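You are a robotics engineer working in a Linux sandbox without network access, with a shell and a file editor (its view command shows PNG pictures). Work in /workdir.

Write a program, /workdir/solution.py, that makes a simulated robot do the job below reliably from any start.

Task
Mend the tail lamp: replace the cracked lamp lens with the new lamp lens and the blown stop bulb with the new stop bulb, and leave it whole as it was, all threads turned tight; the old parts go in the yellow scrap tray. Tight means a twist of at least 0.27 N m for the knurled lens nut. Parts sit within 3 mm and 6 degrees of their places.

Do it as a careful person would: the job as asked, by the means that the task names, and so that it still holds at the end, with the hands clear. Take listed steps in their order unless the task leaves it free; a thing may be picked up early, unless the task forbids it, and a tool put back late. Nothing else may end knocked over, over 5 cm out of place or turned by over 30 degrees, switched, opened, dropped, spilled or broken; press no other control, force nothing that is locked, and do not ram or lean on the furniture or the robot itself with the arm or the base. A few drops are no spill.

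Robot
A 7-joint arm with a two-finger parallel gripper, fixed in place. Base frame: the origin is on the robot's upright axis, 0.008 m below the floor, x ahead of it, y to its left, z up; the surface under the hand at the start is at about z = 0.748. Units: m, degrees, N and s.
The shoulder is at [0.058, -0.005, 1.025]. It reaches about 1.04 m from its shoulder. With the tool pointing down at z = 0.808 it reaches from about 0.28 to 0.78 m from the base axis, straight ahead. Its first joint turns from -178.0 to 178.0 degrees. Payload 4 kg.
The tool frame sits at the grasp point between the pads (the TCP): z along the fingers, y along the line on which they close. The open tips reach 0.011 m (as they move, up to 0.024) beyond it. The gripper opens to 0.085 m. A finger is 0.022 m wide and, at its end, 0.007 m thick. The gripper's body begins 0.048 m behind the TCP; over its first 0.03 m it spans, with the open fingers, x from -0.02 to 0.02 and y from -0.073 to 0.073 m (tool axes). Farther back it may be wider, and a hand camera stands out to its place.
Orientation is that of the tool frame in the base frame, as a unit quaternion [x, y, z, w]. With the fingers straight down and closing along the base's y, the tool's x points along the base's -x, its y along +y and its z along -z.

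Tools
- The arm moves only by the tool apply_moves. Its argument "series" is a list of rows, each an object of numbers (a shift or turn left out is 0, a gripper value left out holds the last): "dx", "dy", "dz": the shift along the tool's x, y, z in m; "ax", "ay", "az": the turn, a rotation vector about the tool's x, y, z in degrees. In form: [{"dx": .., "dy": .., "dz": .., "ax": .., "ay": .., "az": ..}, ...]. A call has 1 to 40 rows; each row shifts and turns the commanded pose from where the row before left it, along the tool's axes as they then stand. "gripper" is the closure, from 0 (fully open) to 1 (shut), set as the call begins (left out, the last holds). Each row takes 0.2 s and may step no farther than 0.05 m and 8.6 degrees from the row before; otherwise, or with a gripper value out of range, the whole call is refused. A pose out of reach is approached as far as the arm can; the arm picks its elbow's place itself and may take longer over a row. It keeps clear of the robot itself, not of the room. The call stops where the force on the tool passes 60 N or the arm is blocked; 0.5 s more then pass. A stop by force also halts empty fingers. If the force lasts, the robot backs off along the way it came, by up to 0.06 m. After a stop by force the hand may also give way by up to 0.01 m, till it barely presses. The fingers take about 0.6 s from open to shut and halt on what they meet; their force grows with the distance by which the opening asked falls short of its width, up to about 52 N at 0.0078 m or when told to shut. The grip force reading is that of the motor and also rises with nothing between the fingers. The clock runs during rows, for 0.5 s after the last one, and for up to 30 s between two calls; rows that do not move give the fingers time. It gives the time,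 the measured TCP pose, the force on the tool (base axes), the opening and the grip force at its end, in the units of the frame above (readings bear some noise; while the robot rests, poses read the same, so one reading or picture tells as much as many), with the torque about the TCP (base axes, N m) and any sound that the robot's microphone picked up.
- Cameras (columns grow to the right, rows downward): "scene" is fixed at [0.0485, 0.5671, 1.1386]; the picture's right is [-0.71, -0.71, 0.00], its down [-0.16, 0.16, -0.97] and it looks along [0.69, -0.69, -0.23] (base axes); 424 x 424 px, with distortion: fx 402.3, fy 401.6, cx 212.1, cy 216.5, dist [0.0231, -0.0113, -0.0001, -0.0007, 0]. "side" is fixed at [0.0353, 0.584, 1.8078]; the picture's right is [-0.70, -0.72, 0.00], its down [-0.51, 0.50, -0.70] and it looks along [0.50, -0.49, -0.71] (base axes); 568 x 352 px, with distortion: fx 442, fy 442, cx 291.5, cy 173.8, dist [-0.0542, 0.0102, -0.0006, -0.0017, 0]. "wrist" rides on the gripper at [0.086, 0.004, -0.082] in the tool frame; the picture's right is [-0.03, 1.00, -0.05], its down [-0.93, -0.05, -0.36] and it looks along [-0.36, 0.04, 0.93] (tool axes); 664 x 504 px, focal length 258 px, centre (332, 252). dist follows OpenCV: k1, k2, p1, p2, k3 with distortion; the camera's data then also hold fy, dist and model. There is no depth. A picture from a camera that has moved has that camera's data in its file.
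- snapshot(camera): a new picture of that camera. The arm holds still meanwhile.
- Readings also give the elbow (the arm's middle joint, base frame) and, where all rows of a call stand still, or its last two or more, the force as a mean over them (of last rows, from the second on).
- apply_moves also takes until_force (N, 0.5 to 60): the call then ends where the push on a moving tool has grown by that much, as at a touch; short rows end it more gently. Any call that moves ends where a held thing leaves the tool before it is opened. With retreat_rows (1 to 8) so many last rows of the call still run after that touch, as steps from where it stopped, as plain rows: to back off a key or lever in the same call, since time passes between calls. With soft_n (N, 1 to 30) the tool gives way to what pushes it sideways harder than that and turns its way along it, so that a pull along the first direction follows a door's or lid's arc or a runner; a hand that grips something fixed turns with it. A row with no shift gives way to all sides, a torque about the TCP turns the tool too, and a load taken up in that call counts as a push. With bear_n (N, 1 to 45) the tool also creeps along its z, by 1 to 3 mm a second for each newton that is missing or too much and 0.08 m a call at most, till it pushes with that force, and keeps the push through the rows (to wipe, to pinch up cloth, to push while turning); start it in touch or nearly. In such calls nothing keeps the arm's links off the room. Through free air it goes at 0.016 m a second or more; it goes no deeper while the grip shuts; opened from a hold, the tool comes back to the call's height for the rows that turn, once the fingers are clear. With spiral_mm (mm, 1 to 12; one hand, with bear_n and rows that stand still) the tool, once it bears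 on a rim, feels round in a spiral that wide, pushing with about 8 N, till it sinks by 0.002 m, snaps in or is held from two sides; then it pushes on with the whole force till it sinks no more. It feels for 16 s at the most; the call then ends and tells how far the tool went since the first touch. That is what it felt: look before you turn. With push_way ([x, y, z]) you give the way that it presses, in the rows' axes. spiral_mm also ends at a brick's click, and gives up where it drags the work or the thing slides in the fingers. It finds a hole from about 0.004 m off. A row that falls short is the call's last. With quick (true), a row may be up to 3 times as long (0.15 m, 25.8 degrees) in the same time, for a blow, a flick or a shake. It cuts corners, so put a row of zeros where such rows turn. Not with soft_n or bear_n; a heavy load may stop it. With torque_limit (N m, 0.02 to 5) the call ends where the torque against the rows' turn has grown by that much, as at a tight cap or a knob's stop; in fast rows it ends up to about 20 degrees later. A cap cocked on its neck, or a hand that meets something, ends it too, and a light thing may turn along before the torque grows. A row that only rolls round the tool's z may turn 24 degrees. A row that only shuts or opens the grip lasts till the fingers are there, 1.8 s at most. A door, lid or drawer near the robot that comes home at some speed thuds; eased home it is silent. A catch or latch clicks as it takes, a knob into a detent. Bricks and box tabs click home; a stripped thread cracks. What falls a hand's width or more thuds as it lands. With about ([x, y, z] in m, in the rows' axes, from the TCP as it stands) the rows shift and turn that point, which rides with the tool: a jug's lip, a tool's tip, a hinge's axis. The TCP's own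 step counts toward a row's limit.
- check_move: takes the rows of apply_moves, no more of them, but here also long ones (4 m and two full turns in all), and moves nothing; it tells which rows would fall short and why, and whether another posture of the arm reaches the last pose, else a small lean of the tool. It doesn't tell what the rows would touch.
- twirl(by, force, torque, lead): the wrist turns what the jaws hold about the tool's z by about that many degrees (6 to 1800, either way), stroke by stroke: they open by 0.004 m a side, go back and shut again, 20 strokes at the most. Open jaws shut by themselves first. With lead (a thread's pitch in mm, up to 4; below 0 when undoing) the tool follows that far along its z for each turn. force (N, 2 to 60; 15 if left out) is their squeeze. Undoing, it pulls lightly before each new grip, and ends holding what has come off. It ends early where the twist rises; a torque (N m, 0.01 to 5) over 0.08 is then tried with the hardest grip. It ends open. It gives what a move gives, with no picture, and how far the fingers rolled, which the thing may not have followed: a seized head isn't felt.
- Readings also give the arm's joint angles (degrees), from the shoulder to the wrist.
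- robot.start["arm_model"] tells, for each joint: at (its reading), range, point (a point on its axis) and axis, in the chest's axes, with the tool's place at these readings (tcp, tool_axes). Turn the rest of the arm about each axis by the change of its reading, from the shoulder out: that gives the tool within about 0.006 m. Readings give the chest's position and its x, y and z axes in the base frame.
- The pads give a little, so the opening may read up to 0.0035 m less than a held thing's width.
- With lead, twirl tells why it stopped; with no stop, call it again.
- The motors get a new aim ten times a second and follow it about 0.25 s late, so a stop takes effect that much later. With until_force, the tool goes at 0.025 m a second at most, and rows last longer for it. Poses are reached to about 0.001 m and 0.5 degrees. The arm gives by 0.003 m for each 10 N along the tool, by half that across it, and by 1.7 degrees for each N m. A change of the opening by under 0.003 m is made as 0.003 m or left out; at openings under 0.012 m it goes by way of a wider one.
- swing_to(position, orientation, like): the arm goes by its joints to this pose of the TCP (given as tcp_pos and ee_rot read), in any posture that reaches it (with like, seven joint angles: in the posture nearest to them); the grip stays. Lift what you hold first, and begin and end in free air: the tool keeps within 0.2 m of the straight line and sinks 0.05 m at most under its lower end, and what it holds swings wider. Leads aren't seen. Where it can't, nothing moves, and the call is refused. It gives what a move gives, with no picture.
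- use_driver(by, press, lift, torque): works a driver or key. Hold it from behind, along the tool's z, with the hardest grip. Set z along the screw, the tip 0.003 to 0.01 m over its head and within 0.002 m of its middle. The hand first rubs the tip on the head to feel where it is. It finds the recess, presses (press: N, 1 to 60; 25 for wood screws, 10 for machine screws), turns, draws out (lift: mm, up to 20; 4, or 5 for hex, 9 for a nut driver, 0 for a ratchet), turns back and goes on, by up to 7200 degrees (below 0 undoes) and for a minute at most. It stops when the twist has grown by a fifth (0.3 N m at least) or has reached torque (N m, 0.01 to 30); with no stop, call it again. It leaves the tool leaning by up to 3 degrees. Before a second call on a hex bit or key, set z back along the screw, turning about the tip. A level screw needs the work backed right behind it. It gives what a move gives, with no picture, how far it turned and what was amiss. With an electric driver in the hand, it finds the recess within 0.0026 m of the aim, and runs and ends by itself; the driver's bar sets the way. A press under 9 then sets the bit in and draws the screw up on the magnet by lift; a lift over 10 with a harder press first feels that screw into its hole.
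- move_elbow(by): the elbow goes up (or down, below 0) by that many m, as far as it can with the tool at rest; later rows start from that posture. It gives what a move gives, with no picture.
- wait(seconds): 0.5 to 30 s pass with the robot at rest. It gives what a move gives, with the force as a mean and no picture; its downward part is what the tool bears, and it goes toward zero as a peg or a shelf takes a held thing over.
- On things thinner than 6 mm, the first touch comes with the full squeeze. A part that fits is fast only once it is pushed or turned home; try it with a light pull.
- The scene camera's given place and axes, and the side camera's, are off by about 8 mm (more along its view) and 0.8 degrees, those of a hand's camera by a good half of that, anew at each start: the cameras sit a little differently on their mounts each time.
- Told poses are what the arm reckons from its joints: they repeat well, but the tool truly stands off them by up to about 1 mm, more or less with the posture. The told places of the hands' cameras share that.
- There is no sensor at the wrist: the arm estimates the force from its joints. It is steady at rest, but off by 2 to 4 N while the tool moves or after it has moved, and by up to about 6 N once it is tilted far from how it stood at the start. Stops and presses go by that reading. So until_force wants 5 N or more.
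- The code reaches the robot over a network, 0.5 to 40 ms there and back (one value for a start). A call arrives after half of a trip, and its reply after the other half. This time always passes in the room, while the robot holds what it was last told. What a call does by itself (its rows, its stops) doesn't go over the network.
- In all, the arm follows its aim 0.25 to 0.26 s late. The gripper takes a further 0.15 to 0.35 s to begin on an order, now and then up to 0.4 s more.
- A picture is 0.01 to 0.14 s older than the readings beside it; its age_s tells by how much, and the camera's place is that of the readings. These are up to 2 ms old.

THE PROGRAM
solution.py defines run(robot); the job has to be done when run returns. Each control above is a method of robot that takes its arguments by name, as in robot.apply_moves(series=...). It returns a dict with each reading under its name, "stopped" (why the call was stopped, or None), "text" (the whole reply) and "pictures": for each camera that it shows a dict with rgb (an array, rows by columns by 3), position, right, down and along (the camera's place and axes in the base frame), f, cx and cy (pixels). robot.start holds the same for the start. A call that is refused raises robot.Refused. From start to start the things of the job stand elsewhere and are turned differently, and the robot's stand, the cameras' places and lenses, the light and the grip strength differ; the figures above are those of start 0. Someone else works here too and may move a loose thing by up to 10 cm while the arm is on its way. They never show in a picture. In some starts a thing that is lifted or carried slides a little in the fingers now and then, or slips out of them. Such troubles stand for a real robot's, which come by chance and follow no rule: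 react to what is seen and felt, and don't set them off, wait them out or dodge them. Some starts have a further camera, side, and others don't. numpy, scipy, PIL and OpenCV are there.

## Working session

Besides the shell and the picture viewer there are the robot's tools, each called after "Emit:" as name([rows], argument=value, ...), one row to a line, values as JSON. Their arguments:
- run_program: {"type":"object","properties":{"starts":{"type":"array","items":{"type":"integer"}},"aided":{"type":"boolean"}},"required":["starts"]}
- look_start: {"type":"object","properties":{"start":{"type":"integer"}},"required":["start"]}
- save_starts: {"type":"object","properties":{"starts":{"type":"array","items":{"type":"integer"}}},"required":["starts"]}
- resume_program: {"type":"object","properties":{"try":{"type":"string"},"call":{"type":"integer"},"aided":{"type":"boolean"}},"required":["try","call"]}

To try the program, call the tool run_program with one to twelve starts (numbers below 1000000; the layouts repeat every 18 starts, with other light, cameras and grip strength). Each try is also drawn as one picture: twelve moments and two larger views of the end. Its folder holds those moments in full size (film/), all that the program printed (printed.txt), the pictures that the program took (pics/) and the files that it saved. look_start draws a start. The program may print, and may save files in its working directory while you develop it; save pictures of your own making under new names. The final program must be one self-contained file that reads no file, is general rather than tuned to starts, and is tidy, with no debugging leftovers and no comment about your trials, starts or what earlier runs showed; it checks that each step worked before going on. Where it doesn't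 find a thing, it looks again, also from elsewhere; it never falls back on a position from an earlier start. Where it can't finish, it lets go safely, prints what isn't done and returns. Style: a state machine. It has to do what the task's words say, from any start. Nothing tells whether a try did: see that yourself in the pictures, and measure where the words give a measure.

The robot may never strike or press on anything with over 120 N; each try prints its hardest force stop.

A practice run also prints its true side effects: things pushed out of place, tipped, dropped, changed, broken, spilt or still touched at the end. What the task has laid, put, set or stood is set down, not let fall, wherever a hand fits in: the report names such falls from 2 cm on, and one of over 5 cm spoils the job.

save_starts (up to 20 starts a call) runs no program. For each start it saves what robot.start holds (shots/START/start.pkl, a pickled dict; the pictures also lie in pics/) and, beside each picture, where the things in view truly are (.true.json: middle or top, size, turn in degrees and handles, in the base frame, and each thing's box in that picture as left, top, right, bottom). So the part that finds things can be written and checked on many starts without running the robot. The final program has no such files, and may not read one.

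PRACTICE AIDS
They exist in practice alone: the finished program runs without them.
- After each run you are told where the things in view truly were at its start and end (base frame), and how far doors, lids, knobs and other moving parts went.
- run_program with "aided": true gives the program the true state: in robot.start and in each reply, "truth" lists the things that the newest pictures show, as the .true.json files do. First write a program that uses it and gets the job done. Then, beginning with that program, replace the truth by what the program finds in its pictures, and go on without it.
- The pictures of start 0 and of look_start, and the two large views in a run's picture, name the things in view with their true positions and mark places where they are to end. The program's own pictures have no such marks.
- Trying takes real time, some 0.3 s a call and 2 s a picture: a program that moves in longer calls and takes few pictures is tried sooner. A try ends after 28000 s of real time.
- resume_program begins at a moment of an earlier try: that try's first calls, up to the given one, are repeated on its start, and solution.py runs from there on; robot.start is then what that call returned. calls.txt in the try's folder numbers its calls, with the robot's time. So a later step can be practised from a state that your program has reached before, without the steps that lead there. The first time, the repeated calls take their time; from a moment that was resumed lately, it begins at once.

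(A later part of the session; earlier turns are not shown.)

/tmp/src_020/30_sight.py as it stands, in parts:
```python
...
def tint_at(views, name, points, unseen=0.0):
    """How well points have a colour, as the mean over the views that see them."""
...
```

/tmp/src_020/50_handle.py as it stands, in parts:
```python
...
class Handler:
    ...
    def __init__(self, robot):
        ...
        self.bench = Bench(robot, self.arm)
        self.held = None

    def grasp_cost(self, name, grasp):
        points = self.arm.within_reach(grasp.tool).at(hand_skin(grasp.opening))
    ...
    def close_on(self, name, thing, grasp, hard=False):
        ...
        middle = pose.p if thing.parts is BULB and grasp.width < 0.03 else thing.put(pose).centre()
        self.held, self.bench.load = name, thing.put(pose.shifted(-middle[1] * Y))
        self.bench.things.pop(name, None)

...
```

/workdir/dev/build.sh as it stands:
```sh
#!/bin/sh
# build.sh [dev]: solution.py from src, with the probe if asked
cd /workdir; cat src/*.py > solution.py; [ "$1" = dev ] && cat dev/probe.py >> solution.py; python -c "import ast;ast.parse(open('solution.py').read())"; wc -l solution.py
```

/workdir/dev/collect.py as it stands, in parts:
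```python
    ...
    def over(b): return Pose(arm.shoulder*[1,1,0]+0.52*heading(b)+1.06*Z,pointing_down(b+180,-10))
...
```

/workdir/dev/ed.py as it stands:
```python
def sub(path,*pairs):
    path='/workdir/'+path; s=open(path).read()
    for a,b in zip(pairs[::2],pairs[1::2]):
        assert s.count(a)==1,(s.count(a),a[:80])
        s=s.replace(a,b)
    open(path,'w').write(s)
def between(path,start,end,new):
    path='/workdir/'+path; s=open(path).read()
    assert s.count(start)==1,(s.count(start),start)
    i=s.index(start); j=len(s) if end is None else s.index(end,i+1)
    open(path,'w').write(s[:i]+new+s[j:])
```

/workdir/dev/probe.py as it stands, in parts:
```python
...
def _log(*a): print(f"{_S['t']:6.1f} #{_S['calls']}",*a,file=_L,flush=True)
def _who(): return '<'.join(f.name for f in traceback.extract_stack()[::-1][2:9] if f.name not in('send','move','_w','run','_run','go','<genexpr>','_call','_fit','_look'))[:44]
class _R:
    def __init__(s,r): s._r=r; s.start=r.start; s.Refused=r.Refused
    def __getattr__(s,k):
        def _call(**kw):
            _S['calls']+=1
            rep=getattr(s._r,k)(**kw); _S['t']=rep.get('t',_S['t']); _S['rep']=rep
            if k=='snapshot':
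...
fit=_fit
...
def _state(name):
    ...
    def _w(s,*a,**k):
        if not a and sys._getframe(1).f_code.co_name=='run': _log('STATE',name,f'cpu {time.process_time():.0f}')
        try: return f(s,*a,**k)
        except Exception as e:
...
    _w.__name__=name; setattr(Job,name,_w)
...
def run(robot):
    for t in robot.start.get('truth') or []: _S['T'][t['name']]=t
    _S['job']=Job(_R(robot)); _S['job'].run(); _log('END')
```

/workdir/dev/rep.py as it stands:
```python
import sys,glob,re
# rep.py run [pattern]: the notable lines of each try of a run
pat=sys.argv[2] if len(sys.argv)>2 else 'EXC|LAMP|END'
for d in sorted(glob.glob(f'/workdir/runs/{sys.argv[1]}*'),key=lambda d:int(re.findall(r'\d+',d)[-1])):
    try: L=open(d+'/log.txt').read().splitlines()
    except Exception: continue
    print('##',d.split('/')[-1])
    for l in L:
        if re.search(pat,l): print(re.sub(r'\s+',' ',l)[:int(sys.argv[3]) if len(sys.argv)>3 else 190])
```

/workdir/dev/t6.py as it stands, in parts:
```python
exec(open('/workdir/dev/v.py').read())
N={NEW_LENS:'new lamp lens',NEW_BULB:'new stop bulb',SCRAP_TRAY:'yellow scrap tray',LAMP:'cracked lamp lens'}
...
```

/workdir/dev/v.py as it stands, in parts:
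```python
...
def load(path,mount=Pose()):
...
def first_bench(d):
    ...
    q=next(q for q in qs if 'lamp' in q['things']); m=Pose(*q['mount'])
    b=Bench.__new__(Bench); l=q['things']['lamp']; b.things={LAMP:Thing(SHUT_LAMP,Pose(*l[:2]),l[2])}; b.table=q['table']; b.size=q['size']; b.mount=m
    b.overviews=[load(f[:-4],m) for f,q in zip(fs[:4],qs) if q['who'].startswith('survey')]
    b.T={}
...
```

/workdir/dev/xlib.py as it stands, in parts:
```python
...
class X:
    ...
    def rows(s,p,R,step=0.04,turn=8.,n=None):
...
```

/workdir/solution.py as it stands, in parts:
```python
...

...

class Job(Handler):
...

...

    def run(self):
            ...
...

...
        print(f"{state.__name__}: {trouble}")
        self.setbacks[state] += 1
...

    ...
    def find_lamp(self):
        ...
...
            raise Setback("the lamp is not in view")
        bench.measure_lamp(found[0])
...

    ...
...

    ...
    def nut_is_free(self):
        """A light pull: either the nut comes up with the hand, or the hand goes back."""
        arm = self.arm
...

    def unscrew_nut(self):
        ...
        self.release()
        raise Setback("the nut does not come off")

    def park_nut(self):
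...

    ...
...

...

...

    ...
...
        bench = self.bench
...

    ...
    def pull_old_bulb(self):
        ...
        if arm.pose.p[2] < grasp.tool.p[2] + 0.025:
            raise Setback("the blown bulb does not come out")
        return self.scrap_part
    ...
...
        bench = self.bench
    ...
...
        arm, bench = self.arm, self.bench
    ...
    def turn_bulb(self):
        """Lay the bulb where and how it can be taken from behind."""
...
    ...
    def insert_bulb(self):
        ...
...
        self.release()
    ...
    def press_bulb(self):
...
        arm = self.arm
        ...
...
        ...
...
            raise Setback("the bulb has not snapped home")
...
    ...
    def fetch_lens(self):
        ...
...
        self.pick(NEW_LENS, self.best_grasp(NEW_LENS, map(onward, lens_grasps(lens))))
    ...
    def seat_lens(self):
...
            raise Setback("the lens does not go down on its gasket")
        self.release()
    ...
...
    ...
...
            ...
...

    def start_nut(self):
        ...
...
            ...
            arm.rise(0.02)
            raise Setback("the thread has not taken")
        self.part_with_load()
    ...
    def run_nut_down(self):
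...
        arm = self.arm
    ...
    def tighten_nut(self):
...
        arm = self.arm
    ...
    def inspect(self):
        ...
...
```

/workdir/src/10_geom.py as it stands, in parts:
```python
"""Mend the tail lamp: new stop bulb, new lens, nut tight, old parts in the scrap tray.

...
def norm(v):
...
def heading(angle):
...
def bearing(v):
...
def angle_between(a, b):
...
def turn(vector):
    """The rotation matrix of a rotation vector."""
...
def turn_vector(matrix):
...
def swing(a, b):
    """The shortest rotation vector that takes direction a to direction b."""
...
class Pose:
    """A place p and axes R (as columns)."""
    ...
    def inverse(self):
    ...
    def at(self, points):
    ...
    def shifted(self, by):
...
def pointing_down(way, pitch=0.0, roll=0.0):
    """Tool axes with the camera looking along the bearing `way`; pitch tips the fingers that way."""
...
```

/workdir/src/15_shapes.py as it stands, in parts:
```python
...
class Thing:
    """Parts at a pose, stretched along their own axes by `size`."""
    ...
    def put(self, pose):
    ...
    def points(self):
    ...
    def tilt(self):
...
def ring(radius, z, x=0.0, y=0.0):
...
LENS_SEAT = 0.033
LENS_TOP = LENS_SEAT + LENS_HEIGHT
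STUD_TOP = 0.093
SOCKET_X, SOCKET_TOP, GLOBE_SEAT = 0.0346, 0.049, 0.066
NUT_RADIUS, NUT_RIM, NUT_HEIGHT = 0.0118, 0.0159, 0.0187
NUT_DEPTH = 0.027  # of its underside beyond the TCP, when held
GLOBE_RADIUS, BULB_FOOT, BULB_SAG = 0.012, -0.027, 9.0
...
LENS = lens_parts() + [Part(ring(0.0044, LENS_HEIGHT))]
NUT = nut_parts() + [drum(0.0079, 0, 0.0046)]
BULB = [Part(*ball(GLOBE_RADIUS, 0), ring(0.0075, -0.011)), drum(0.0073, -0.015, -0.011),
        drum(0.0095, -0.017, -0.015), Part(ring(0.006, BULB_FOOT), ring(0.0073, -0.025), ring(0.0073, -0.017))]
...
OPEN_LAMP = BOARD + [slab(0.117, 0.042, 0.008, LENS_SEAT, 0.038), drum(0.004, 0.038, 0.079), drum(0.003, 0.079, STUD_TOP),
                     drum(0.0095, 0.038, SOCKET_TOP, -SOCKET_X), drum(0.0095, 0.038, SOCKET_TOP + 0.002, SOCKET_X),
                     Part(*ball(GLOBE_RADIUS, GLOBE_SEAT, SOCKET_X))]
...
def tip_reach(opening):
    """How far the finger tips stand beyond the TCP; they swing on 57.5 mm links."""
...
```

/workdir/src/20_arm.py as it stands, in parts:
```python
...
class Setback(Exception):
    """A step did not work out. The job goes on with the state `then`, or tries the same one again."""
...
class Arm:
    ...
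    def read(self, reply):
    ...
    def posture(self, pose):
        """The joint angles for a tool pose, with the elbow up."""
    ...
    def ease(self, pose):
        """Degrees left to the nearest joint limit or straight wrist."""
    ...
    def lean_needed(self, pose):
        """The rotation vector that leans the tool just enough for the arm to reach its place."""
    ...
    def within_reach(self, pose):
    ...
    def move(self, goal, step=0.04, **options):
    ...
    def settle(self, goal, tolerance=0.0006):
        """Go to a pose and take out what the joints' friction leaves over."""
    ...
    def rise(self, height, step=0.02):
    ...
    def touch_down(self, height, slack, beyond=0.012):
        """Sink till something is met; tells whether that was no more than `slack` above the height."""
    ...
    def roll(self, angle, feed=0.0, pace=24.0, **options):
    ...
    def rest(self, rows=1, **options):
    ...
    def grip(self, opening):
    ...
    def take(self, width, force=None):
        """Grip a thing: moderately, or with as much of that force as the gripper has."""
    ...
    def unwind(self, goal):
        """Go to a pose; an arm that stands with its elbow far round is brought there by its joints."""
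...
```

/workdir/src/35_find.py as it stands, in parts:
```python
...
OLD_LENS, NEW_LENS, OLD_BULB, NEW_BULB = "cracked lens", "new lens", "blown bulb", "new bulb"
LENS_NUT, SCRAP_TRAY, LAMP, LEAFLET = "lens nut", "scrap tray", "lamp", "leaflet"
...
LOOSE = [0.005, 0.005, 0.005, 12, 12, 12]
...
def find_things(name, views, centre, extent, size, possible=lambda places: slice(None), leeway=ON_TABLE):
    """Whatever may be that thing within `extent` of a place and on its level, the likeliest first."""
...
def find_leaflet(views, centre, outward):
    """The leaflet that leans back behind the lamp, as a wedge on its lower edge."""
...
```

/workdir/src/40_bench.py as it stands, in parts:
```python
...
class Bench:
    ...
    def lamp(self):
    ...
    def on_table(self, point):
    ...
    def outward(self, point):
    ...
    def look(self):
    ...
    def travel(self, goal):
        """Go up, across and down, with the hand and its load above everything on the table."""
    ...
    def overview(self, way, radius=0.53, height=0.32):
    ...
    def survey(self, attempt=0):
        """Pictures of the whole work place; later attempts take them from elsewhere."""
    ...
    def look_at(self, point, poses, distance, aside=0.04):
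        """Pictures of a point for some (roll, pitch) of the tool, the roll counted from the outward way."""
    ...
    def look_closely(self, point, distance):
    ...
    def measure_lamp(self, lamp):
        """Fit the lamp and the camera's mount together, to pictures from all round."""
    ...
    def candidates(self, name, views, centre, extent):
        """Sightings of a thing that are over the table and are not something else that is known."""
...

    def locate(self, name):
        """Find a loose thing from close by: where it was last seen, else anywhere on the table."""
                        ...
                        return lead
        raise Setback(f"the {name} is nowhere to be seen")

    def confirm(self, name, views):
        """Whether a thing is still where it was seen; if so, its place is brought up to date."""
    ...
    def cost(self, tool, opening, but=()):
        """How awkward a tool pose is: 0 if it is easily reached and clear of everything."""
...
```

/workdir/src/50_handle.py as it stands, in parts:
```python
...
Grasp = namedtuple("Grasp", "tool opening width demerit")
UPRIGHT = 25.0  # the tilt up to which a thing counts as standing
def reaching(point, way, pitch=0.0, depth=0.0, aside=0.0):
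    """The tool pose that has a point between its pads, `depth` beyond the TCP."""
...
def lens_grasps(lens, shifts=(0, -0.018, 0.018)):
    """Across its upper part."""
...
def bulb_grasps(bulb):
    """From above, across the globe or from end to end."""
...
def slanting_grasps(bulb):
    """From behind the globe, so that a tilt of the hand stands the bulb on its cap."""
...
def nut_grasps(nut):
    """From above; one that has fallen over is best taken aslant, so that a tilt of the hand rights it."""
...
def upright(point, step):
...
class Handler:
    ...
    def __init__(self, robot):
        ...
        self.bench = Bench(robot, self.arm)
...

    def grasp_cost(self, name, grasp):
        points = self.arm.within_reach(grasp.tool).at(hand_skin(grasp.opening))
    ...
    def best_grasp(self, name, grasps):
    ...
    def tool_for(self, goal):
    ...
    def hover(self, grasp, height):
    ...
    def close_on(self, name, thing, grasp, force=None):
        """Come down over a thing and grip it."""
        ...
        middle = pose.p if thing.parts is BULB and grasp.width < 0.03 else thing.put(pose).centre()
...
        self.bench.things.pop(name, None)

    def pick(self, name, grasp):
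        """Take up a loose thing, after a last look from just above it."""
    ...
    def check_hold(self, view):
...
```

```bash
cd /workdir && cat > src/60_job.py <<'E'
# --------------------------------------------------------------------------------------------- job

PITCH = 0.001  # of the nut's thread
STROKE = 260.0  # the turn of the wrist between two grips
THREAD = 0.0055  # how far the nut goes onto the stud
TIGHT, AMPLE = 0.27, 0.7  # the twist that the nut must have, and the twist at which to leave off (N m)
NUT_GRIP, FULL_GRIP = 55.0, np.inf  # with the first, the pads slip before the thread comes to harm
HARDEST_PUSH = 48.0
MOST_SETBACKS, MOST_VISITS = 4, 12  # of any one state

GOALS = {OLD_LENS: "in the scrap tray", OLD_BULB: "in the scrap tray", NEW_BULB: "home in its socket",
         NEW_LENS: "on the lamp", LENS_NUT: "tight on the new lens"}


class Job(Handler):
    """The state machine. A state returns the next one, or raises Setback."""

    def __init__(self, robot):
        super().__init__(robot)
        self.visits, self.setbacks = Counter(), Counter()
        self.done, self.lost = set(), set()
        self.lens_seat = None
        self.turns_off = self.turns_on = 0.0  # how far the nut was turned to undo it, and since it was put on

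    def run(self):
        with_load = (self.park_nut, self.scrap_part, self.turn_bulb, self.insert_bulb, self.seat_lens, self.start_nut, self.give_up)
        state = self.find_lamp
        while state:
            self.visits[state] += 1
            if self.setbacks[state] > MOST_SETBACKS or self.visits[state] > MOST_VISITS:
                state = {self.give_up: self.stand_clear, self.stand_clear: None}.get(state, self.give_up)
                continue
            try:
                if self.held and state not in with_load:
                    self.put_back()
                state = state()
            except Exception as trouble:
                state = self.recover(state, trouble)
        for name, goal in GOALS.items():
            if name not in self.done:
                print(f"Not done: the {name} is not {goal}.")

    def recover(self, state, trouble):
        """The state to go on with after a trouble."""
        print(f"{state.__name__}: {trouble}")
        self.setbacks[state] += 1
        name = self.held or LENS_NUT
        if isinstance(trouble, Dropped):
            self.part_with_load()
            if not self.visits[self.give_up]:
                return {LENS_NUT: self.fetch_nut, NEW_BULB: self.fetch_bulb, NEW_LENS: self.fetch_lens}.get(name, self.check_scrap)
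        return getattr(trouble, "then", None) or state

    def lamp_point(self, z, x=0.0):
        return self.bench.lamp.at(np.array([x, 0, z]))

    def find_lamp(self):
        bench = self.bench
        self.arm.unwind(bench.overview(bench.ahead - 20))
        centre = bench.on_table(self.arm.shoulder) + 0.65 * heading(bench.ahead)
        views = bench.survey(self.setbacks[self.find_lamp])
        if not (found := find_things(LAMP, views, centre, 0.5, 1.0, leeway=[0.01, 0.01, 0.01, 0, 0, 8])):
            raise Setback("the lamp is not in view")
        bench.measure_lamp(found[0])
        self.lens_seat = Pose(self.lamp_point(LENS_SEAT), bench.lamp.pose.R)
        return self.find_parts

    def find_parts(self):
        bench = self.bench
        if leaflet := find_leaflet(bench.overviews, bench.lamp.pose.p, bench.ahead):
            bench.things[LEAFLET] = leaflet
        for name in (SCRAP_TRAY, NEW_LENS, NEW_BULB):
            found = bench.candidates(name, bench.overviews, bench.lamp.pose.p, 0.6)
            bench.things[name] = found[0] if found else bench.locate(name)
        return self.unscrew_nut

    # The nut is turned in strokes, with the tool's axis on the stud.

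    def at_nut(self, wrist, lift=0.0):
        """The tool on the nut, when that stands so far above its seat, with the last joint at about that angle."""
        seat = self.lamp_point(LENS_TOP)
        return reaching(seat + lift * Z, self.bench.outward(seat) + 180 + wrist, depth=NUT_DEPTH)

    def regrip_nut(self, wrist, lift, force):
        arm = self.arm
        if arm.opening < 0.033:
            arm.grip(0.036)
        arm.roll(arm.posture(arm.pose)[6] - wrist)
        arm.settle(self.at_nut(wrist, np.clip(lift, 0, THREAD)), 0.001)
        arm.take(2 * NUT_RADIUS * self.bench.size, force)

    def nut_is_free(self):
        """A light pull: either the nut comes up with the hand, or the hand goes back."""
        arm = self.arm
        start = arm.pose.p[2]
        arm.rise(0.003)
        if arm.pose.p[2] > start + 0.0015:
            arm.rise(0.003)
            if arm.pose.p[2] > start + 0.004:
                return True
            arm.rise(-0.003)
        arm.rise(-0.003)
        return False

    def unscrew_nut(self):
        arm, size = self.arm, self.bench.size
        grasp = Grasp(self.at_nut(-STROKE / 2), 0.04, 2 * NUT_RADIUS * size, 0)
        self.hover(grasp, 0.03)
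        self.close_on(LENS_NUT, Thing(NUT, Pose(self.lamp_point(LENS_TOP)), size), grasp, FULL_GRIP)
        for turned in STROKE * np.arange(1, 17):
            arm.roll(-STROKE, -PITCH * STROKE / 360)
            if self.nut_is_free():
                self.turns_off = self.turns_off or turned
                arm.rise(0.02, 0.005)
                return self.park_nut
            self.regrip_nut(-STROKE / 2, PITCH * turned / 360, FULL_GRIP)
        self.release()
        raise Setback("the nut does not come off")

    def park_nut(self):
        """Set the nut on the table, as nearly upright as the hand can."""
        rests = [(abs(pitch), pointing_down(way, pitch) @ self.bench.load.pose.R)
                 for way in range(0, 360, 30) for pitch in (-50, -35, -25, -12, 0, 12, 25, 35)]
        self.put_aside([(0.1 * pitch + 0.3 * max(0, angle_between(R[:, 2], Z) - 8), R) for pitch, R in rests], 0.06)
        if NEW_LENS in self.done:
            return self.fetch_nut
        return self.fetch_lens if NEW_BULB in self.done else self.lift_old_lens

    def fetch_nut(self):
        nut = self.bench.locate(LENS_NUT)
        if norm(nut.centre() - self.lamp_point(LENS_TOP + 0.012)) < 0.005 and nut.tilt() < UPRIGHT:
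            return self.unscrew_nut
        self.pick(LENS_NUT, self.best_grasp(LENS_NUT, nut_grasps(nut)))
        return self.start_nut if NEW_LENS in self.done and nut.tilt() < 5 else self.park_nut

    # The old parts.

    def scrap_grasps(self, lens, shifts=(0,)):
        """Grasps on the old lens, with a demerit for those that would not reach into the tray."""
        arm, places = self.arm, list(self.tray_places(lens))

        def stretch(tool):
            return norm(arm.lean_needed(tool)) + 3 * max(0, 5 - arm.ease(arm.within_reach(tool)))

        for grasp in lens_grasps(lens, shifts):
            hold = lens.pose.inverse() * grasp.tool
            yield grasp._replace(demerit=grasp.demerit + min(demerit + stretch(pose * hold) for demerit, pose in places))

    def lift_old_lens(self):
        bench = self.bench
        lens = Thing(LENS, self.lens_seat, bench.size)
        bench.things[LAMP] = Thing(OPEN_LAMP, bench.lamp.pose, bench.size)
        grasp = min(self.scrap_grasps(lens), key=lambda grasp: grasp.demerit + 3 * bench.cost(grasp.tool, grasp.opening, [OLD_LENS]))
        self.hover(grasp, 0.045)
        self.close_on(OLD_LENS, lens, grasp)
        self.arm.rise(STUD_TOP - LENS_SEAT + 0.015, 0.006)
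        return self.scrap_part

    def bulb_in_socket(self):
        """The stop bulb as it sits in its socket, and the best grasp on it."""
        bench = self.bench
        bulb = Thing(BULB, Pose(self.lamp_point(GLOBE_SEAT, -SOCKET_X)), bench.size)
        tools = [reaching(bulb.pose.p, bearing(bench.lamp.pose.x) + flip, depth=0.011) for flip in (0, 180)]
        tool = min(tools, key=lambda tool: bench.cost(tool, 0.04, [OLD_BULB, NEW_BULB]))
        return bulb, Grasp(tool, 0.04, 2 * GLOBE_RADIUS * bench.size, 0)

    def is_in_socket(self, bulb):
        return norm(bulb.pose.p - self.lamp_point(GLOBE_SEAT + 0.001, -SOCKET_X)) < 0.005

    def pull_old_bulb(self):
        arm, bench = self.arm, self.bench
        views = bench.look_at(self.lamp_point(GLOBE_SEAT), [(60, 0)], 0.11)
        stop, flasher = (tint_at(views, "amber", self.lamp_point(GLOBE_SEAT, x) + ring(0.007, 0)).mean() for x in (-SOCKET_X, SOCKET_X))
        if stop > flasher + 0.2:
            bench.things[LAMP] = bench.lamp.put(bench.lamp.pose.turned(180 * Z))
        bulb, grasp = self.bulb_in_socket()
        self.hover(grasp, 0.035)
        self.close_on(OLD_BULB, bulb, grasp, FULL_GRIP)
        arm.rise(0.035, 0.002)
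        if arm.pose.p[2] < grasp.tool.p[2] + 0.025:
            raise Setback("the blown bulb does not come out")
        return self.scrap_part

    def scrap_part(self):
        arm, bench = self.arm, self.bench
        goal = cheapest(((demerit + 0.5 * norm(arm.lean_needed(self.tool_for(pose))), pose)
                         for demerit, pose in self.tray_places(bench.load.put(self.taken_from))), self.placing_cost)
        bench.travel(self.tool_for(goal).shifted(0.11 * Z))
        view = bench.look()
        self.check_hold(view)
        if not bench.confirm(SCRAP_TRAY, [view]):
            bench.locate(SCRAP_TRAY)
            return self.scrap_part
        self.set_down(goal)
        return self.check_scrap

    def check_scrap(self):
        """See where the old part lies, and take it up again unless that is in the tray."""
        bench = self.bench
        name, onward = (OLD_BULB, self.fetch_bulb) if self.visits[self.pull_old_bulb] else (OLD_LENS, self.pull_old_bulb)
        if self.setbacks[self.check_scrap] == MOST_SETBACKS:
            return onward
        part = bench.locate(name)
        if not bench.confirm(SCRAP_TRAY, bench.close_ups):
            bench.locate(SCRAP_TRAY)
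        if self.room_in_tray(part) > -0.006 and part.points()[:, 2].min() < bench.table + 0.015:
            self.done.add(name)
            return onward
        if name == OLD_BULB and self.is_in_socket(part):
            return self.pull_old_bulb
        self.pick(name, self.best_grasp(name, bulb_grasps(part) if name == OLD_BULB else self.scrap_grasps(part, (0, -0.025, 0.025))))
        return self.scrap_part

    # The new parts.

    def fit_on_lamp(self, goal, clearance, slack):
        """Line the load up over its place and lower it, feeling round if need be; tells whether it got there."""
        arm, bench = self.arm, self.bench
        for attempt in range(3):
            bench.travel(self.tool_for(goal).shifted((clearance + 0.012) * Z))
            self.check_hold(bench.look())
            tool = self.tool_for(goal)
            arm.settle(tool.shifted((clearance + 0.004) * Z))
            if arm.touch_down(tool.p[2], slack):
                return True
            if attempt:
                arm.rest(3, bear_n=8, spiral_mm=4, push_way=(-Z @ arm.pose.R).tolist())
                if arm.pose.p[2] < tool.p[2] + slack or arm.touch_down(tool.p[2], slack):
                    return True
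        return False

    def fetch_bulb(self):
        bulb = self.bench.locate(NEW_BULB)
        if self.is_in_socket(bulb):
            return self.press_bulb
        grasp = self.best_grasp(NEW_BULB, slanting_grasps(bulb))
        aslant = UPRIGHT < bulb.tilt() < 90 and self.grasp_cost(NEW_BULB, grasp) < 6 + 4 * self.visits[self.turn_bulb]
        self.pick(NEW_BULB, grasp if aslant else self.best_grasp(NEW_BULB, bulb_grasps(bulb)))
        return self.insert_bulb if aslant or bulb.tilt() < UPRIGHT else self.turn_bulb

    def turn_bulb(self):
        """Lay the bulb where and how it can be taken from behind."""
        axis = self.taken_from.z
        lying = turn(swing(axis, heading(bearing(axis)) + np.radians(BULB_SAG) * Z)) @ self.taken_from.R
        self.put_aside([(0, turn(yaw * Z) @ lying) for yaw in range(0, 360, 20)], 0.07)
        return self.fetch_bulb

    def insert_bulb(self):
        self.arm.sounds = ""
        goal = min(upright(self.lamp_point(GLOBE_SEAT, -SOCKET_X), 10), key=self.placing_cost)
        if not self.fit_on_lamp(goal, SOCKET_TOP - GLOBE_SEAT - BULB_FOOT, 0.004):
            raise Setback("the bulb does not enter its socket", self.turn_bulb)
        self.release()
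        return self.press_bulb

    def bulb_is_home(self):
        return self.arm.sounds.rfind("snap") > self.arm.sounds.rfind("pop")

    def press_bulb(self):
        """Push the bulb till it snaps home: held by its globe, or, if that has failed, under the finger tips."""
        arm = self.arm
        bulb, grasp = self.bulb_in_socket()
        self.hover(grasp, 0.035)
        if fit(bulb, [self.bench.look()], LOOSE, 4, others=[self.bench.lamp])[0].support < 0.2:
            raise Setback("the bulb is not to be seen in its socket", self.fetch_bulb)
        if self.setbacks[self.press_bulb] % 2:
            arm.grip(0)
            arm.touch_down(bulb.pose.p[2] + GLOBE_RADIUS + tip_reach(0), 0.006)
        else:
            self.close_on(NEW_BULB, bulb, grasp, FULL_GRIP)
        idle, pushes = min(arm.force[2], 4), 0
        while not self.bulb_is_home() and arm.force[2] - idle < HARDEST_PUSH and pushes < 16:
            arm.move(arm.pose.shifted(-0.003 * Z))
            pushes += 1
        arm.rise(0.003 * pushes - 0.001, 0.005)
        self.release()
        if not self.bulb_is_home():
            raise Setback("the bulb has not snapped home")
        self.done.add(NEW_BULB)
        return self.fetch_lens

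    def fetch_lens(self):
        bench = self.bench
        lens = bench.locate(NEW_LENS)

        def onward(grasp):
            seating = bench.cost(self.lens_seat * lens.pose.inverse() * grasp.tool, grasp.opening, [NEW_LENS])
            return grasp._replace(demerit=grasp.demerit + 3 * seating)

        if lens.tilt() > 45:
            raise Setback("the new lens has fallen over")
        self.pick(NEW_LENS, self.best_grasp(NEW_LENS, map(onward, lens_grasps(lens))))
        return self.seat_lens

    def seat_lens(self):
        if not self.fit_on_lamp(self.lens_seat, STUD_TOP - LENS_SEAT, 0.0035):
            raise Setback("the lens does not go down on its gasket")
        self.release()
        self.check_lens(self.fetch_lens)
        self.done.add(NEW_LENS)
        return self.fetch_nut

    def sits_at(self, parts, pose, others=()):
        """Whether the last close pictures show a part within the job's tolerances of that pose."""
        part = Thing(parts, pose, self.bench.size)
        seen, _ = fit(part, self.bench.close_ups, [0.002, 0.002, 0.002, 1, 1, 1], 4, Pose(part.centre()), others)
        return seen.support > 0.25 and norm(seen.centre() - part.centre()) < 0.003 and norm(turn_vector(seen.pose.R.T @ pose.R)) < 6

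    def check_lens(self, remedy):
        self.bench.look_closely(self.lamp_point(LENS_TOP), 0.1)
        if not self.sits_at(LENS, self.lens_seat):
            self.done.discard(NEW_LENS)
            raise Setback("the new lens does not sit on its gasket", remedy)

    def start_nut(self):
        arm, bench = self.arm, self.bench
        bench.load = bench.load.put(Pose(bench.load.centre() + NUT_HEIGHT * bench.size / 2 * Z, turn(180 * X)))
        goal = Pose(self.lamp_point(LENS_TOP), self.at_nut(STROKE / 2).R @ bench.load.pose.R)
        if not self.fit_on_lamp(goal, STUD_TOP - LENS_TOP, 0.0075):
            raise Setback("the nut does not find the stud", self.park_nut)
        if norm(bench.load.pose.p[:2]) > 0.0015:
            self.regrip_nut(STROKE / 2, THREAD, NUT_GRIP)
            bench.load = bench.load.put(Pose(NUT_DEPTH * Z, bench.load.pose.R))
        arm.rise(-0.002)
        arm.roll(STROKE, PITCH * STROKE / 360, 12, torque_limit=0.3)
        arm.rise(0.002)
        if self.nut_is_free():
            arm.rise(0.02)
            raise Setback("the thread has not taken")
        self.part_with_load()
        self.turns_on = STROKE
        return self.run_nut_down

    def run_nut_down(self):
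        """Turn the nut till it meets the lens. The twist reading is noisy, so a stop far too early is passed over."""
        arm = self.arm
        for _ in range(12):
            self.regrip_nut(STROKE / 2, max(THREAD - PITCH * self.turns_on / 360, 0.001), None)
            start = arm.posture(arm.pose)[6]
            stopped = arm.roll(STROKE, PITCH * STROKE / 360, 14, torque_limit=0.3)
            self.turns_on += max(start - arm.posture(arm.pose)[6], 0)
            if self.turns_on > self.turns_off - 2 * STROKE * stopped:
                break
        return self.tighten_nut

    def tighten_nut(self):
        """Turn on in small steps, and compare their twist with that of the same steps with open fingers."""
        arm = self.arm
        self.regrip_nut(45, THREAD - PITCH * self.turns_on / 360, NUT_GRIP)
        held, free = [arm.twist], []
        while len(held) < 13 and min(held[-2:]) - held[0] < AMPLE:
            arm.roll(6)
            held.append(arm.twist)
        arm.grip(0.036)
        for _ in range(4):
            arm.roll(6)
            free.append(arm.twist)
        if np.mean(sorted(held)[-3:]) - np.mean(free) < TIGHT:
            return self.run_nut_down
        self.release()
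        return self.inspect

    def inspect(self):
        self.check_lens(self.unscrew_nut)
        if not self.sits_at(NUT, Pose(self.lamp_point(LENS_TOP))):
            raise Setback("the nut has not come down on the lens", self.unscrew_nut)
        self.done.add(LENS_NUT)
        return self.stand_clear

    # The ends.

    def give_up(self):
        if self.held:
            self.put_aside([(0, turn(yaw * Z) @ self.taken_from.R) for yaw in range(0, 360, 30)], 0.08)
        return self.stand_clear

    def stand_clear(self):
        self.release()
        self.bench.travel(self.bench.overview(self.bench.ahead - 8))


def run(robot):
    Job(robot).run()
E
python - <<'E'
exec(open('/workdir/dev/ed.py').read())
sub('src/50_handle.py','''        self.held = None

''','''        self.held = self.taken_from = None  # the load's name, and its pose when it was gripped

''','''        self.held, self.bench.load = name, thing.put(pose.shifted(-middle[1] * Y))
''','''        self.held, self.taken_from = name, thing.pose
        self.bench.load = thing.put(pose.shifted(-middle[1] * Y))
''')
sub('dev/probe.py',"_log('EXC',name,repr(e)); raise","_log('EXC',name,repr(e),'' if isinstance(e,Setback) else traceback.format_exc()); raise")
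E
sh dev/build.sh dev
```

```text
1563 solution.py
```

```bash
cd /workdir && python - <<'E'
exec(open('/workdir/dev/ed.py').read())
sub('src/60_job.py','self.done, self.lost = set(), set()','self.done = set()',
'''        if self.setbacks[self.check_scrap] == MOST_SETBACKS:
            return onward
        part = bench.locate(name)
''','''        part = bench.locate(name, otherwise=onward)
''',
'''        if norm(bench.load.pose.p[:2]) > 0.0015:
            self.regrip_nut(STROKE / 2, THREAD, NUT_GRIP)
            bench.load = bench.load.put(Pose(NUT_DEPTH * Z, bench.load.pose.R))
        arm.rise(-0.002)
        arm.roll(STROKE, PITCH * STROKE / 360, 12, torque_limit=0.3)
''','''        arm.take(2 * NUT_RADIUS * bench.size, NUT_GRIP)
        arm.rise(-0.002)
        arm.roll(STROKE, PITCH * STROKE / 360, 8, torque_limit=0.3, about=bench.load.pose.p.tolist())
''',
'''        arm = self.arm
        for _ in range(12):
''','''        arm, stops = self.arm, 0
        while stops < 3:
''',', 0.001), None)',', 0.001), NUT_GRIP)',
'''            self.turns_on += max(start - arm.posture(arm.pose)[6], 0)
''','''            self.turns_on += start - arm.posture(arm.pose)[6] if stopped else STROKE
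            stops = stops + 1 if stopped else 0
''')
sub('src/40_bench.py','def locate(self, name):','def locate(self, name, otherwise=None):','is nowhere to be seen")','is nowhere to be seen", otherwise)')
sub('dev/v.py',"b.mount=m\n","b.mount=m; b.strays=set()\n")
sub('dev/probe.py','''            rep=getattr(s._r,k)(**kw); _S['t']''','''            rep=_maybe_drop(s._r,kw) if k=='apply_moves' else getattr(s._r,k)(**kw); _S['t']''',
'''class _R:''','''_DROP=DROPS
def _maybe_drop(r,kw):
    job=_S['job']; rows=kw['series']
    if not job.held: _S['due']=None; _S['seen']=False
    elif not _S.get('seen') and job.arm.held_at and 'gripper' not in kw and (job.arm.pose.R@np.sum([[q['dx'],q['dy'],q['dz']] for q in rows],0))[2]>0.015 and _S['state']!='press_bulb':
        _S['seen']=True; key=_S['state']
        if key not in _S['once'] and _S['rng'].random()<_DROP.get(key,0): _S['due']=_S['t']+_S['rng'].uniform(*_DROP.get('delay',(0.8,4)))
        _S['once'].add(key)
    if _S['due'] and 'gripper' not in kw and _S['t']+0.2*len(rows)+0.5>_S['due']:
        k=int(np.clip((_S['due']-_S['t'])/0.2-2,0,len(rows)-1)); _S['due']=None; w=job.arm.held_at
        if k: r.apply_moves(**{**kw,'series':rows[:k]}); _S['calls']+=1
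        rep=r.apply_moves(**{**kw,'series':rows[k:k+4]},gripper=1-(w+0.005)/0.085); _S['calls']+=1
        _log('FORCED DROP',job.held,_who(),f"{(rep['tcp_pos'][2]-job.bench.table)*1000:.0f}")
        return r.apply_moves(series=[{'dz':0}],gripper=1-(w-0.006)/0.085)
    return r.apply_moves(**kw)
class _R:''',"""co_name=='run': _log('STATE',name,f'cpu {time.process_time():.0f}')""","""co_name=='run': _log('STATE',name,f'cpu {time.process_time():.0f}'); _S['state']=name""",
"""    _S['job']=Job(""","""    _S.update(due=None,once=set(),rng=np.random.default_rng(int(abs(sum(robot.start['pictures']['scene']['position']))*1e6)))
    _S['job']=Job(""")
E
cat > dev/build.sh <<'E'
#!/bin/sh
# build.sh [dev [drops]]: solution.py from src, with the probe if asked; drops = python dict state->probability
cd /workdir; cat src/*.py > solution.py; [ "$1" = dev ] && sed "s/=DROPS/=${2:-dict()}/" dev/probe.py >> solution.py; python -c "import ast;ast.parse(open('solution.py').read())"; wc -l solution.py
E
sh dev/build.sh dev; OMP_NUM_THREADS=1 OPENBLAS_NUM_THREADS=1 python dev/t6.py 018 019 | cut -c1-170
```

```text
1576 solution.py
018_start0 lamp:7(0.71,0.67,t0,y1) tray:2(0.65,1.00) lens:1(0.86,0.95,t0,y-0),50(0.41,0.41) bulb:2(0.55,0.66),280(0.29,0.09) 9s
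018_start6 lamp:1(0.72,0.53,t0,y-0),303(0.15,0.13) tray:4(0.45,1.00) lens:2(0.46,0.93,t0,y2),9(0.40,0.65) bulb:5(0.33,0.45),392(0.34,0.11) 14s
019_start38 lamp:2(0.45,0.63,t0,y0),196(0.16,0.10) tray:0(0.58,1.00) lens:0(0.87,0.95,t0,y-0) bulb:1(0.46,0.79),12(0.26,0.07) 7s
019_start39 lamp:2(0.68,0.28,t0,y0),36(0.08,0.09) tray:2(0.69,1.00) lens:3(0.63,0.95,t0,y1),12(0.38,0.31) bulb:3(0.54,0.70),128(0.25,0.08) 7s
019_start40 lamp:8(0.53,0.59,t0,y-0),210(0.12,0.16) tray:8(0.49,1.00) lens:1(0.83,0.96,t0,y0),15(0.60,0.25) bulb:2(0.47,0.81),397(0.27,0.20) 10s
019_start41 lamp:2(0.78,0.61,t0,y1),33(0.13,0.08) tray:4(0.64,1.00) lens:2(0.86,0.96,t0,y0),52(0.39,0.46) bulb:3(0.46,0.67),440(0.38,0.25) 9s
019_start42 lamp:1(0.69,0.47,t0,y-0),300(0.14,0.13) tray:2(0.63,1.00) lens:1(0.77,0.97,t0,y0),69(0.17,0.51) bulb:1(0.50,0.77),472(0.30,0.31) 10s
019_start43 lamp:6(0.50,0.32,t0,y1),197(0.11,0.09) tray:5(0.47,1.00) lens:4(0.43,0.96,t0,y-2),4(0.43,0.68) bulb:4(0.32,0.56),510(0.20,0.25) 13s
```

Emit:
run_program(starts=[39,48], aided=true)

```text
start 39: the program ran to its end; ended at 583 s after 336 calls; force stops 0; side effects: none; picture: runs/022_start39/film.png
truly, at the start (base frame, m): new lamp lens middle [0.811, 0.03, 0.755], turned -90.0 degrees; new stop bulb middle [0.535, -0.021, 0.74], turned -159.0 degrees; knurled lens nut middle [0.679, -0.151, 0.821], turned -104.0 degrees; cracked lamp lens middle [0.679, -0.151, 0.787], turned -104.0 degrees; yellow scrap tray top [0.618, -0.407, 0.735], turned -89.0 degrees; yellow scrap tray middle [0.618, -0.407, 0.747], turned -89.0 degrees; bulb holder block middle [0.655, 0.041, 0.754], turned -80.0 degrees
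truly, at the end (base frame, m): new lamp lens middle [0.679, -0.15, 0.787], turned -104.0 degrees; new stop bulb middle [0.687, -0.118, 0.787], turned 101.0 degrees; knurled lens nut middle [0.679, -0.151, 0.821], turned -60.0 degrees; cracked lamp lens middle [0.62, -0.394, 0.759], turned 151.0 degrees; blown stop bulb middle [0.589, -0.475, 0.754], turned 92.0 degrees; yellow scrap tray top [0.618, -0.408, 0.735], turned -89.0 degrees; yellow scrap tray middle [0.618, -0.408, 0.747], turned -89.0 degrees; bulb holder block middle [0.655, 0.041, 0.754], turned -80.0 degrees

start 48: the program ran to its end; ended at 1060 s after 519 calls; force stops 0; side effects: none; picture: runs/022_start48/film.png
truly, at the start (base frame, m): new lamp lens middle [0.756, -0.009, 0.772], turned 83.0 degrees; new stop bulb middle [0.511, 0.029, 0.757], turned 34.0 degrees; knurled lens nut middle [0.666, -0.137, 0.839], turned -85.0 degrees; cracked lamp lens middle [0.666, -0.137, 0.804], turned -85.0 degrees; yellow scrap tray top [0.725, -0.395, 0.75], turned -86.0 degrees; bulb holder block middle [0.56, 0.106, 0.752], turned -134.0 degrees; leaflet middle [0.929, -0.159, 0.875], turned -89.0 degrees
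truly, at the end (base frame, m): new lamp lens middle [0.666, -0.137, 0.804], turned -85.0 degrees; new stop bulb middle [0.663, -0.103, 0.804], turned 34.0 degrees; knurled lens nut middle [0.666, -0.137, 0.839], turned 58.0 degrees; cracked lamp lens middle [0.727, -0.392, 0.776], turned 124.0 degrees; blown stop bulb middle [0.694, -0.422, 0.77], turned -141.0 degrees; yellow scrap tray top [0.725, -0.395, 0.75], turned -86.0 degrees; yellow scrap tray middle [0.725, -0.395, 0.762], turned -86.0 degrees; bulb holder block middle [0.56, 0.106, 0.752], turned -134.0 degrees; leaflet middle [0.929, -0.159, 0.875], turned -89.0 degrees
check_scrap: the blown bulb is nowhere to be seen
Not done: the blown bulb is not in the scrap tray.
```

```bash
cd /workdir && python dev/rep.py 022 'EXC|STATE|CAND|HOLD|FIT (sits|press|confirm)' 210 | sed 's/^ *//' | awk '/start39/{p=0} /start48/{p=1} p|| /CAND (crack|blown)|sits|EXC/' | head -90
```

```text
208.3 #115 CAND cracked lens ['err [-0.7 -0.5 0.5] tilt 0.0/0 sup 0.84 sc 0.91', 'err [-0.8 -0.6 0.6] tilt 0.5/0 sup 0.85 sc 0.89', 'err [ 6.9 -38.9 1. ] tilt 12.6/0 sup 0.26 sc 0.68']
272.5 #147 CAND blown bulb ['err [-0.1 -0.2 -0.9] tilt 1.8/0 sup 0.61 sc 0.34', 'err [-0.2 0.4 -3.6] tilt 0.0/0 sup 0.51 sc 0.29', 'err [-13.6 -16.7 -13.3] tilt 81.0/0 sup 0.23 sc 0.26']
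410.1 #243 FIT sits_at<check_lens<seat_lens moved [-0.1 0.7 -0. ] [-0.7 0.4 -0.3] sup 0.80
577.3 #333 FIT sits_at<check_lens<inspect moved [ 0.1 0.4 -0.4] [-0.6 0.4 -0.2] sup 0.76
577.3 #333 FIT sits_at<inspect<<module> moved [ 0.2 -0.1 -0.4] [-0.3 0.3 -0. ] sup 0.83
## 022_start48
0.0 #0 STATE find_lamp cpu 0
38.5 #22 STATE find_parts cpu 4
38.5 #22 CAND scrap tray ['err [ 2.9 1.7 -0.5] tilt 0.0/0 sup 0.63 sc 1.00']
38.5 #22 CAND new lens ['err [ 1.1 0.1 -2.8] tilt 0.0/0 sup 0.68 sc 0.96', 'err [ 34.6 -43.4 -1.7] tilt 0.0/0 sup 0.27 sc 0.46']
38.5 #22 CAND new bulb ['err [ 1.8 -0.8 -0.1] tilt 81.0/81 sup 0.52 sc 0.60']
38.5 #22 STATE unscrew_nut cpu 8
174.3 #87 STATE park_nut cpu 8
180.4 #90 HOLD lens nut before err [ 1.6 -0.2 -0.9] tilt 0.6/0 sup -1.00 sc -1.00 after err [ 1.6 -0.2 0.2] tilt 0.8/0 sup -1.00 sc -1.00 [ 0.5 -0. 28. ]
187.8 #94 STATE lift_old_lens cpu 8
210.2 #108 STATE scrap_part cpu 9
216.2 #112 HOLD cracked lens before err [0. 0.4 0.5] tilt 2.9/3 sup -1.00 sc -1.00 after err [0.2 0.6 0.8] tilt 2.5/3 sup -1.00 sc -1.00 [-7.3 0.5 44.9]
216.2 #112 FIT confirm<scrap_part<<module><_run_code moved [-0.8 0.6 0.2] [0. 0. 0.2] sup 0.82
224.2 #116 STATE check_scrap cpu 10
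233.5 #123 CAND cracked lens ['err [ 1.3 -0.8 0. ] tilt 0.5/0 sup 0.79 sc 0.90', 'err [ 1.2 -0.8 -0.2] tilt 0.0/0 sup 0.78 sc 0.89', 'err [-16. 24.5 -0.3] tilt 0.4/0 sup 0.44 sc 0.51']
233.5 #123 FIT confirm<check_scrap<<module><_run_code moved [ 0.8 1. -0.3] [ 0. 0. -0.] sup 0.51
233.5 #123 STATE pull_old_bulb cpu 34
271.1 #132 STATE scrap_part cpu 34
277.4 #136 HOLD blown bulb before err [-1.4 0.4 0.8] tilt 9.5/9 sup -1.00 sc -1.00 after err [-1. 0.6 -0.2] tilt 13.6/9 sup -1.00 sc -1.00 [ 1.6 0.2 10.7]
277.4 #136 FIT confirm<scrap_part<<module><_run_code moved [-1.2 -1.7 -1.5] [ 0. 0. -0.] sup 0.67
285.2 #140 STATE check_scrap cpu 35
300.8 #152 CAND blown bulb ['err [ 3. 5.4 -11.3] tilt 69.9/0 sup 0.25 sc 0.28', 'err [ 4.9 6.6 -12.9] tilt 81.0/0 sup 0.23 sc 0.27', 'err [ -3.7 -10.6 7.2] tilt 14.5/0 sup 0.23 sc 0.22']
325.6 #164 CAND blown bulb ['err [ 10.9 18.8 -15.7] tilt 62.0/0 sup 0.28 sc 0.25', 'err [-1. -0.6 -3.8] tilt 0.0/0 sup 0.35 sc 0.15', 'err [ 3.6 6.1 -12.1] tilt 81.0/0 sup 0.21 sc 0.23']
347.2 #171 CAND blown bulb ['err [ 3.9 -4.9 -10.1] tilt 62.7/0 sup 0.39 sc 0.32', 'err [ 4.5 -8.1 -13. ] tilt 81.0/0 sup 0.32 sc 0.30', 'err [ 4.4 -3.1 -4.4] tilt 0.0/0 sup 0.57 sc 0.09']
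376.8 #182 CAND blown bulb ['err [-0.8 -0.6 -4.4] tilt 0.0/0 sup 0.35 sc 0.15', 'err [ 2.7 4.8 -10.9] tilt 69.2/0 sup 0.25 sc 0.27', 'err [ 4.8 6. -12.7] tilt 81.0/0 sup 0.20 sc 0.26']
401.7 #194 CAND blown bulb ['err [11.7 6.5 -5.8] tilt 85.4/0 sup 0.25 sc 0.27', 'err [ 4.8 6.6 -13.4] tilt 81.0/0 sup 0.22 sc 0.29', 'err [-4.4 -6.9 -9.8] tilt 95.6/0 sup 0.22 sc 0.18']
427.8 #206 CAND blown bulb ['err [-1.2 -0.2 -4.6] tilt 0.0/0 sup 0.34 sc 0.14', 'err [ 1.8 5.6 -10.3] tilt 70.6/0 sup 0.25 sc 0.27', 'err [ 3.7 6.7 -12.5] tilt 81.0/0 sup 0.21 sc 0.21']
454.1 #218 CAND blown bulb ['err [-0.2 -0.8 -2.9] tilt 0.0/0 sup 0.42 sc 0.10', 'err [ 2.6 3.9 -11.3] tilt 70.5/0 sup 0.26 sc 0.26', 'err [ 4.8 5.9 -13.5] tilt 81.0/0 sup 0.19 sc 0.28']
476.0 #227 CAND blown bulb ['err [ 5.2 -4.3 -4.4] tilt 0.0/0 sup 0.67 sc 0.41', 'err [14.4 -7.2 -6.7] tilt 73.5/0 sup 0.46 sc 0.45', 'err [ 4. -3. -2.6] tilt 1.7/0 sup 0.68 sc 0.08']
516.7 #238 CAND blown bulb ['err [-0.2 -0.8 -2.7] tilt 0.0/0 sup 0.40 sc 0.16', 'err [ 2.3 3.9 -10.6] tilt 71.8/0 sup 0.25 sc 0.26', 'err [ 3.8 7.1 -13.5] tilt 81.0/0 sup 0.21 sc 0.25']
545.2 #250 CAND blown bulb ['err [ 4.8 4.2 -10.5] tilt 70.9/0 sup 0.25 sc 0.27', 'err [ -0.3 -13.6 -11.5] tilt 89.2/0 sup 0.21 sc 0.21', 'err [ 10.7 5.8 -13.1] tilt 81.0/0 sup 0.18 sc 0.22']
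573.7 #262 CAND blown bulb ['err [-0. -0.7 -2.9] tilt 0.0/0 sup 0.43 sc 0.19', 'err [ 6.3 0.1 -5. ] tilt 84.4/0 sup 0.25 sc 0.26', 'err [-3.6 -6.8 8.8] tilt 16.5/0 sup 0.25 sc 0.18']
600.8 #274 CAND blown bulb ['err [11.3 8.3 -8.3] tilt 79.1/0 sup 0.25 sc 0.26', 'err [ 2.7 4.4 -12.6] tilt 81.0/0 sup 0.23 sc 0.25', 'err [ -4.4 -7.7 -10.6] tilt 92.6/0 sup 0.22 sc 0.19']
625.2 #283 CAND blown bulb ['sup 0.48', 'sup 0.45', 'sup 0.38']
661.9 #294 CAND blown bulb ['err [ 2.6 5.1 -12.2] tilt 71.5/0 sup 0.24 sc 0.26', 'err [ 2.5 4.6 -12.9] tilt 81.0/0 sup 0.21 sc 0.26', 'err [ -1. -13.6 -11.5] tilt 94.1/0 sup 0.23 sc 0.18']
688.9 #306 CAND blown bulb ['err [ 11.3 18.7 -15.8] tilt 61.8/0 sup 0.27 sc 0.25', 'err [-0.8 -0.3 -4.1] tilt 0.0/0 sup 0.36 sc 0.13', 'err [ 4. 5.8 -12.9] tilt 81.0/0 sup 0.20 sc 0.24']
714.9 #318 CAND blown bulb ['err [-0.4 -0.8 -3.6] tilt 0.0/0 sup 0.38 sc 0.15', 'err [ 0.9 2.3 -9. ] tilt 73.9/0 sup 0.25 sc 0.27', 'err [ 3.9 5.9 -13.3] tilt 81.0/0 sup 0.20 sc 0.26']
741.0 #330 CAND blown bulb ['err [ 2.3 13.9 -7.4] tilt 79.4/0 sup 0.21 sc 0.27', 'err [ -0.6 -13.5 -11.2] tilt 90.5/0 sup 0.21 sc 0.20', 'err [ 2.2 4.9 -12.9] tilt 81.0/0 sup 0.19 sc 0.23']
741.0 #330 EXC check_scrap Setback('the blown bulb is nowhere to be seen') 
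741.0 #330 STATE fetch_bulb cpu 287
769.7 #342 CAND new bulb ['err [ 0.6 -0.8 -0.8] tilt 81.0/81 sup 0.63 sc 0.72']
779.7 #348 FIT confirm<pick<fetch_bulb<<module> moved [ 0.6 1. -0.2] [ 0. -0. 2.6] sup 0.56
788.4 #356 HOLD new bulb before err [-1.1 0.2 -0.4] tilt 80.8/81 sup -1.00 sc -1.00 after err [-0.8 0.6 0.2] tilt 80.7/81 sup -1.00 sc -1.00 [-4.2 0.4 18. ]
788.4 #356 STATE insert_bulb cpu 289
796.1 #361 HOLD new bulb before err [-0.1 1.2 0.8] tilt 0.1/1 sup -1.00 sc -1.00 after err [-0.3 1.1 0.8] tilt 0.2/1 sup -1.00 sc -1.00 [-4.3 0.3 18. ]
802.0 #365 STATE press_bulb cpu 290
807.4 #370 FIT press_bulb<<module><_run_code<_run_module_as moved [0.7 0.7 1.5] [-2.8 -1.4 0.4] sup 0.61
818.4 #381 STATE fetch_lens cpu 290
826.6 #388 CAND new lens ['err [ 1. 0.2 -0.7] tilt 0.0/0 sup 0.85 sc 0.43', 'err [ 4.5 31. -0.4] tilt 0.0/0 sup 0.50 sc 0.13', 'err [ 23.1 -27.8 -0.5] tilt 0.0/0 sup 0.27 sc 0.19']
838.0 #392 FIT confirm<pick<fetch_lens<<module> moved [-0.2 -0.2 -1. ] [ 0. 0. -0.1] sup 0.84
845.4 #398 HOLD new lens before err [ 0.5 0. -20.5] tilt 0.2/0 sup -1.00 sc -1.00 after err [0.4 0.2 1.1] tilt 0.5/0 sup -1.00 sc -1.00 [-0.2 -0.2 67.2]
845.4 #398 STATE seat_lens cpu 295
854.0 #402 HOLD new lens before err [ 0.7 -0.4 0.7] tilt 0.2/1 sup -1.00 sc -1.00 after err [ 0.7 -0.8 0.5] tilt 0.3/1 sup -1.00 sc -1.00 [-0.3 -0.7 67. ]
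871.6 #413 FIT sits_at<check_lens<seat_lens moved [ 0. 0.4 -0.8] [-0.4 0. -0.1] sup 0.82
871.6 #413 STATE fetch_nut cpu 297
883.7 #424 CAND lens nut ['err [ 0.6 -0.4 -0.7] tilt 0.0/0 sup 0.65 sc 0.86']
890.9 #429 FIT confirm<pick<fetch_nut<<module> moved [ 0.1 -0.6 -0.2] [ 0. 0. -2.1] sup 0.64
901.0 #439 HOLD lens nut before err [1.1 1. 0.3] tilt 0.0/0 sup -1.00 sc -1.00 after err [1. 1.1 1. ] tilt 0.6/0 sup -1.00 sc -1.00 [-0.7 0.1 28.4]
901.0 #439 STATE start_nut cpu 299
907.6 #443 HOLD lens nut before err [-0.3 0.5 1. ] tilt 0.0/0 sup -1.00 sc -1.00 after err [-0.7 0.8 1.3] tilt 0.4/0 sup -1.00 sc -1.00 [-1.2 0.3 28.7]
922.4 #451 STATE run_nut_down cpu 299
1028.1 #488 STATE tighten_nut cpu 299
1046.8 #510 STATE inspect cpu 299
1054.0 #516 FIT sits_at<check_lens<inspect moved [0.1 0.6 0.1] [-0.4 0.2 -0.3] sup 0.76
1054.0 #516 FIT sits_at<inspect<<module> moved [-0.1 0.5 0.1] [ 0.1 -0. 0. ] sup 0.82
1054.0 #516 STATE stand_clear cpu 300
```

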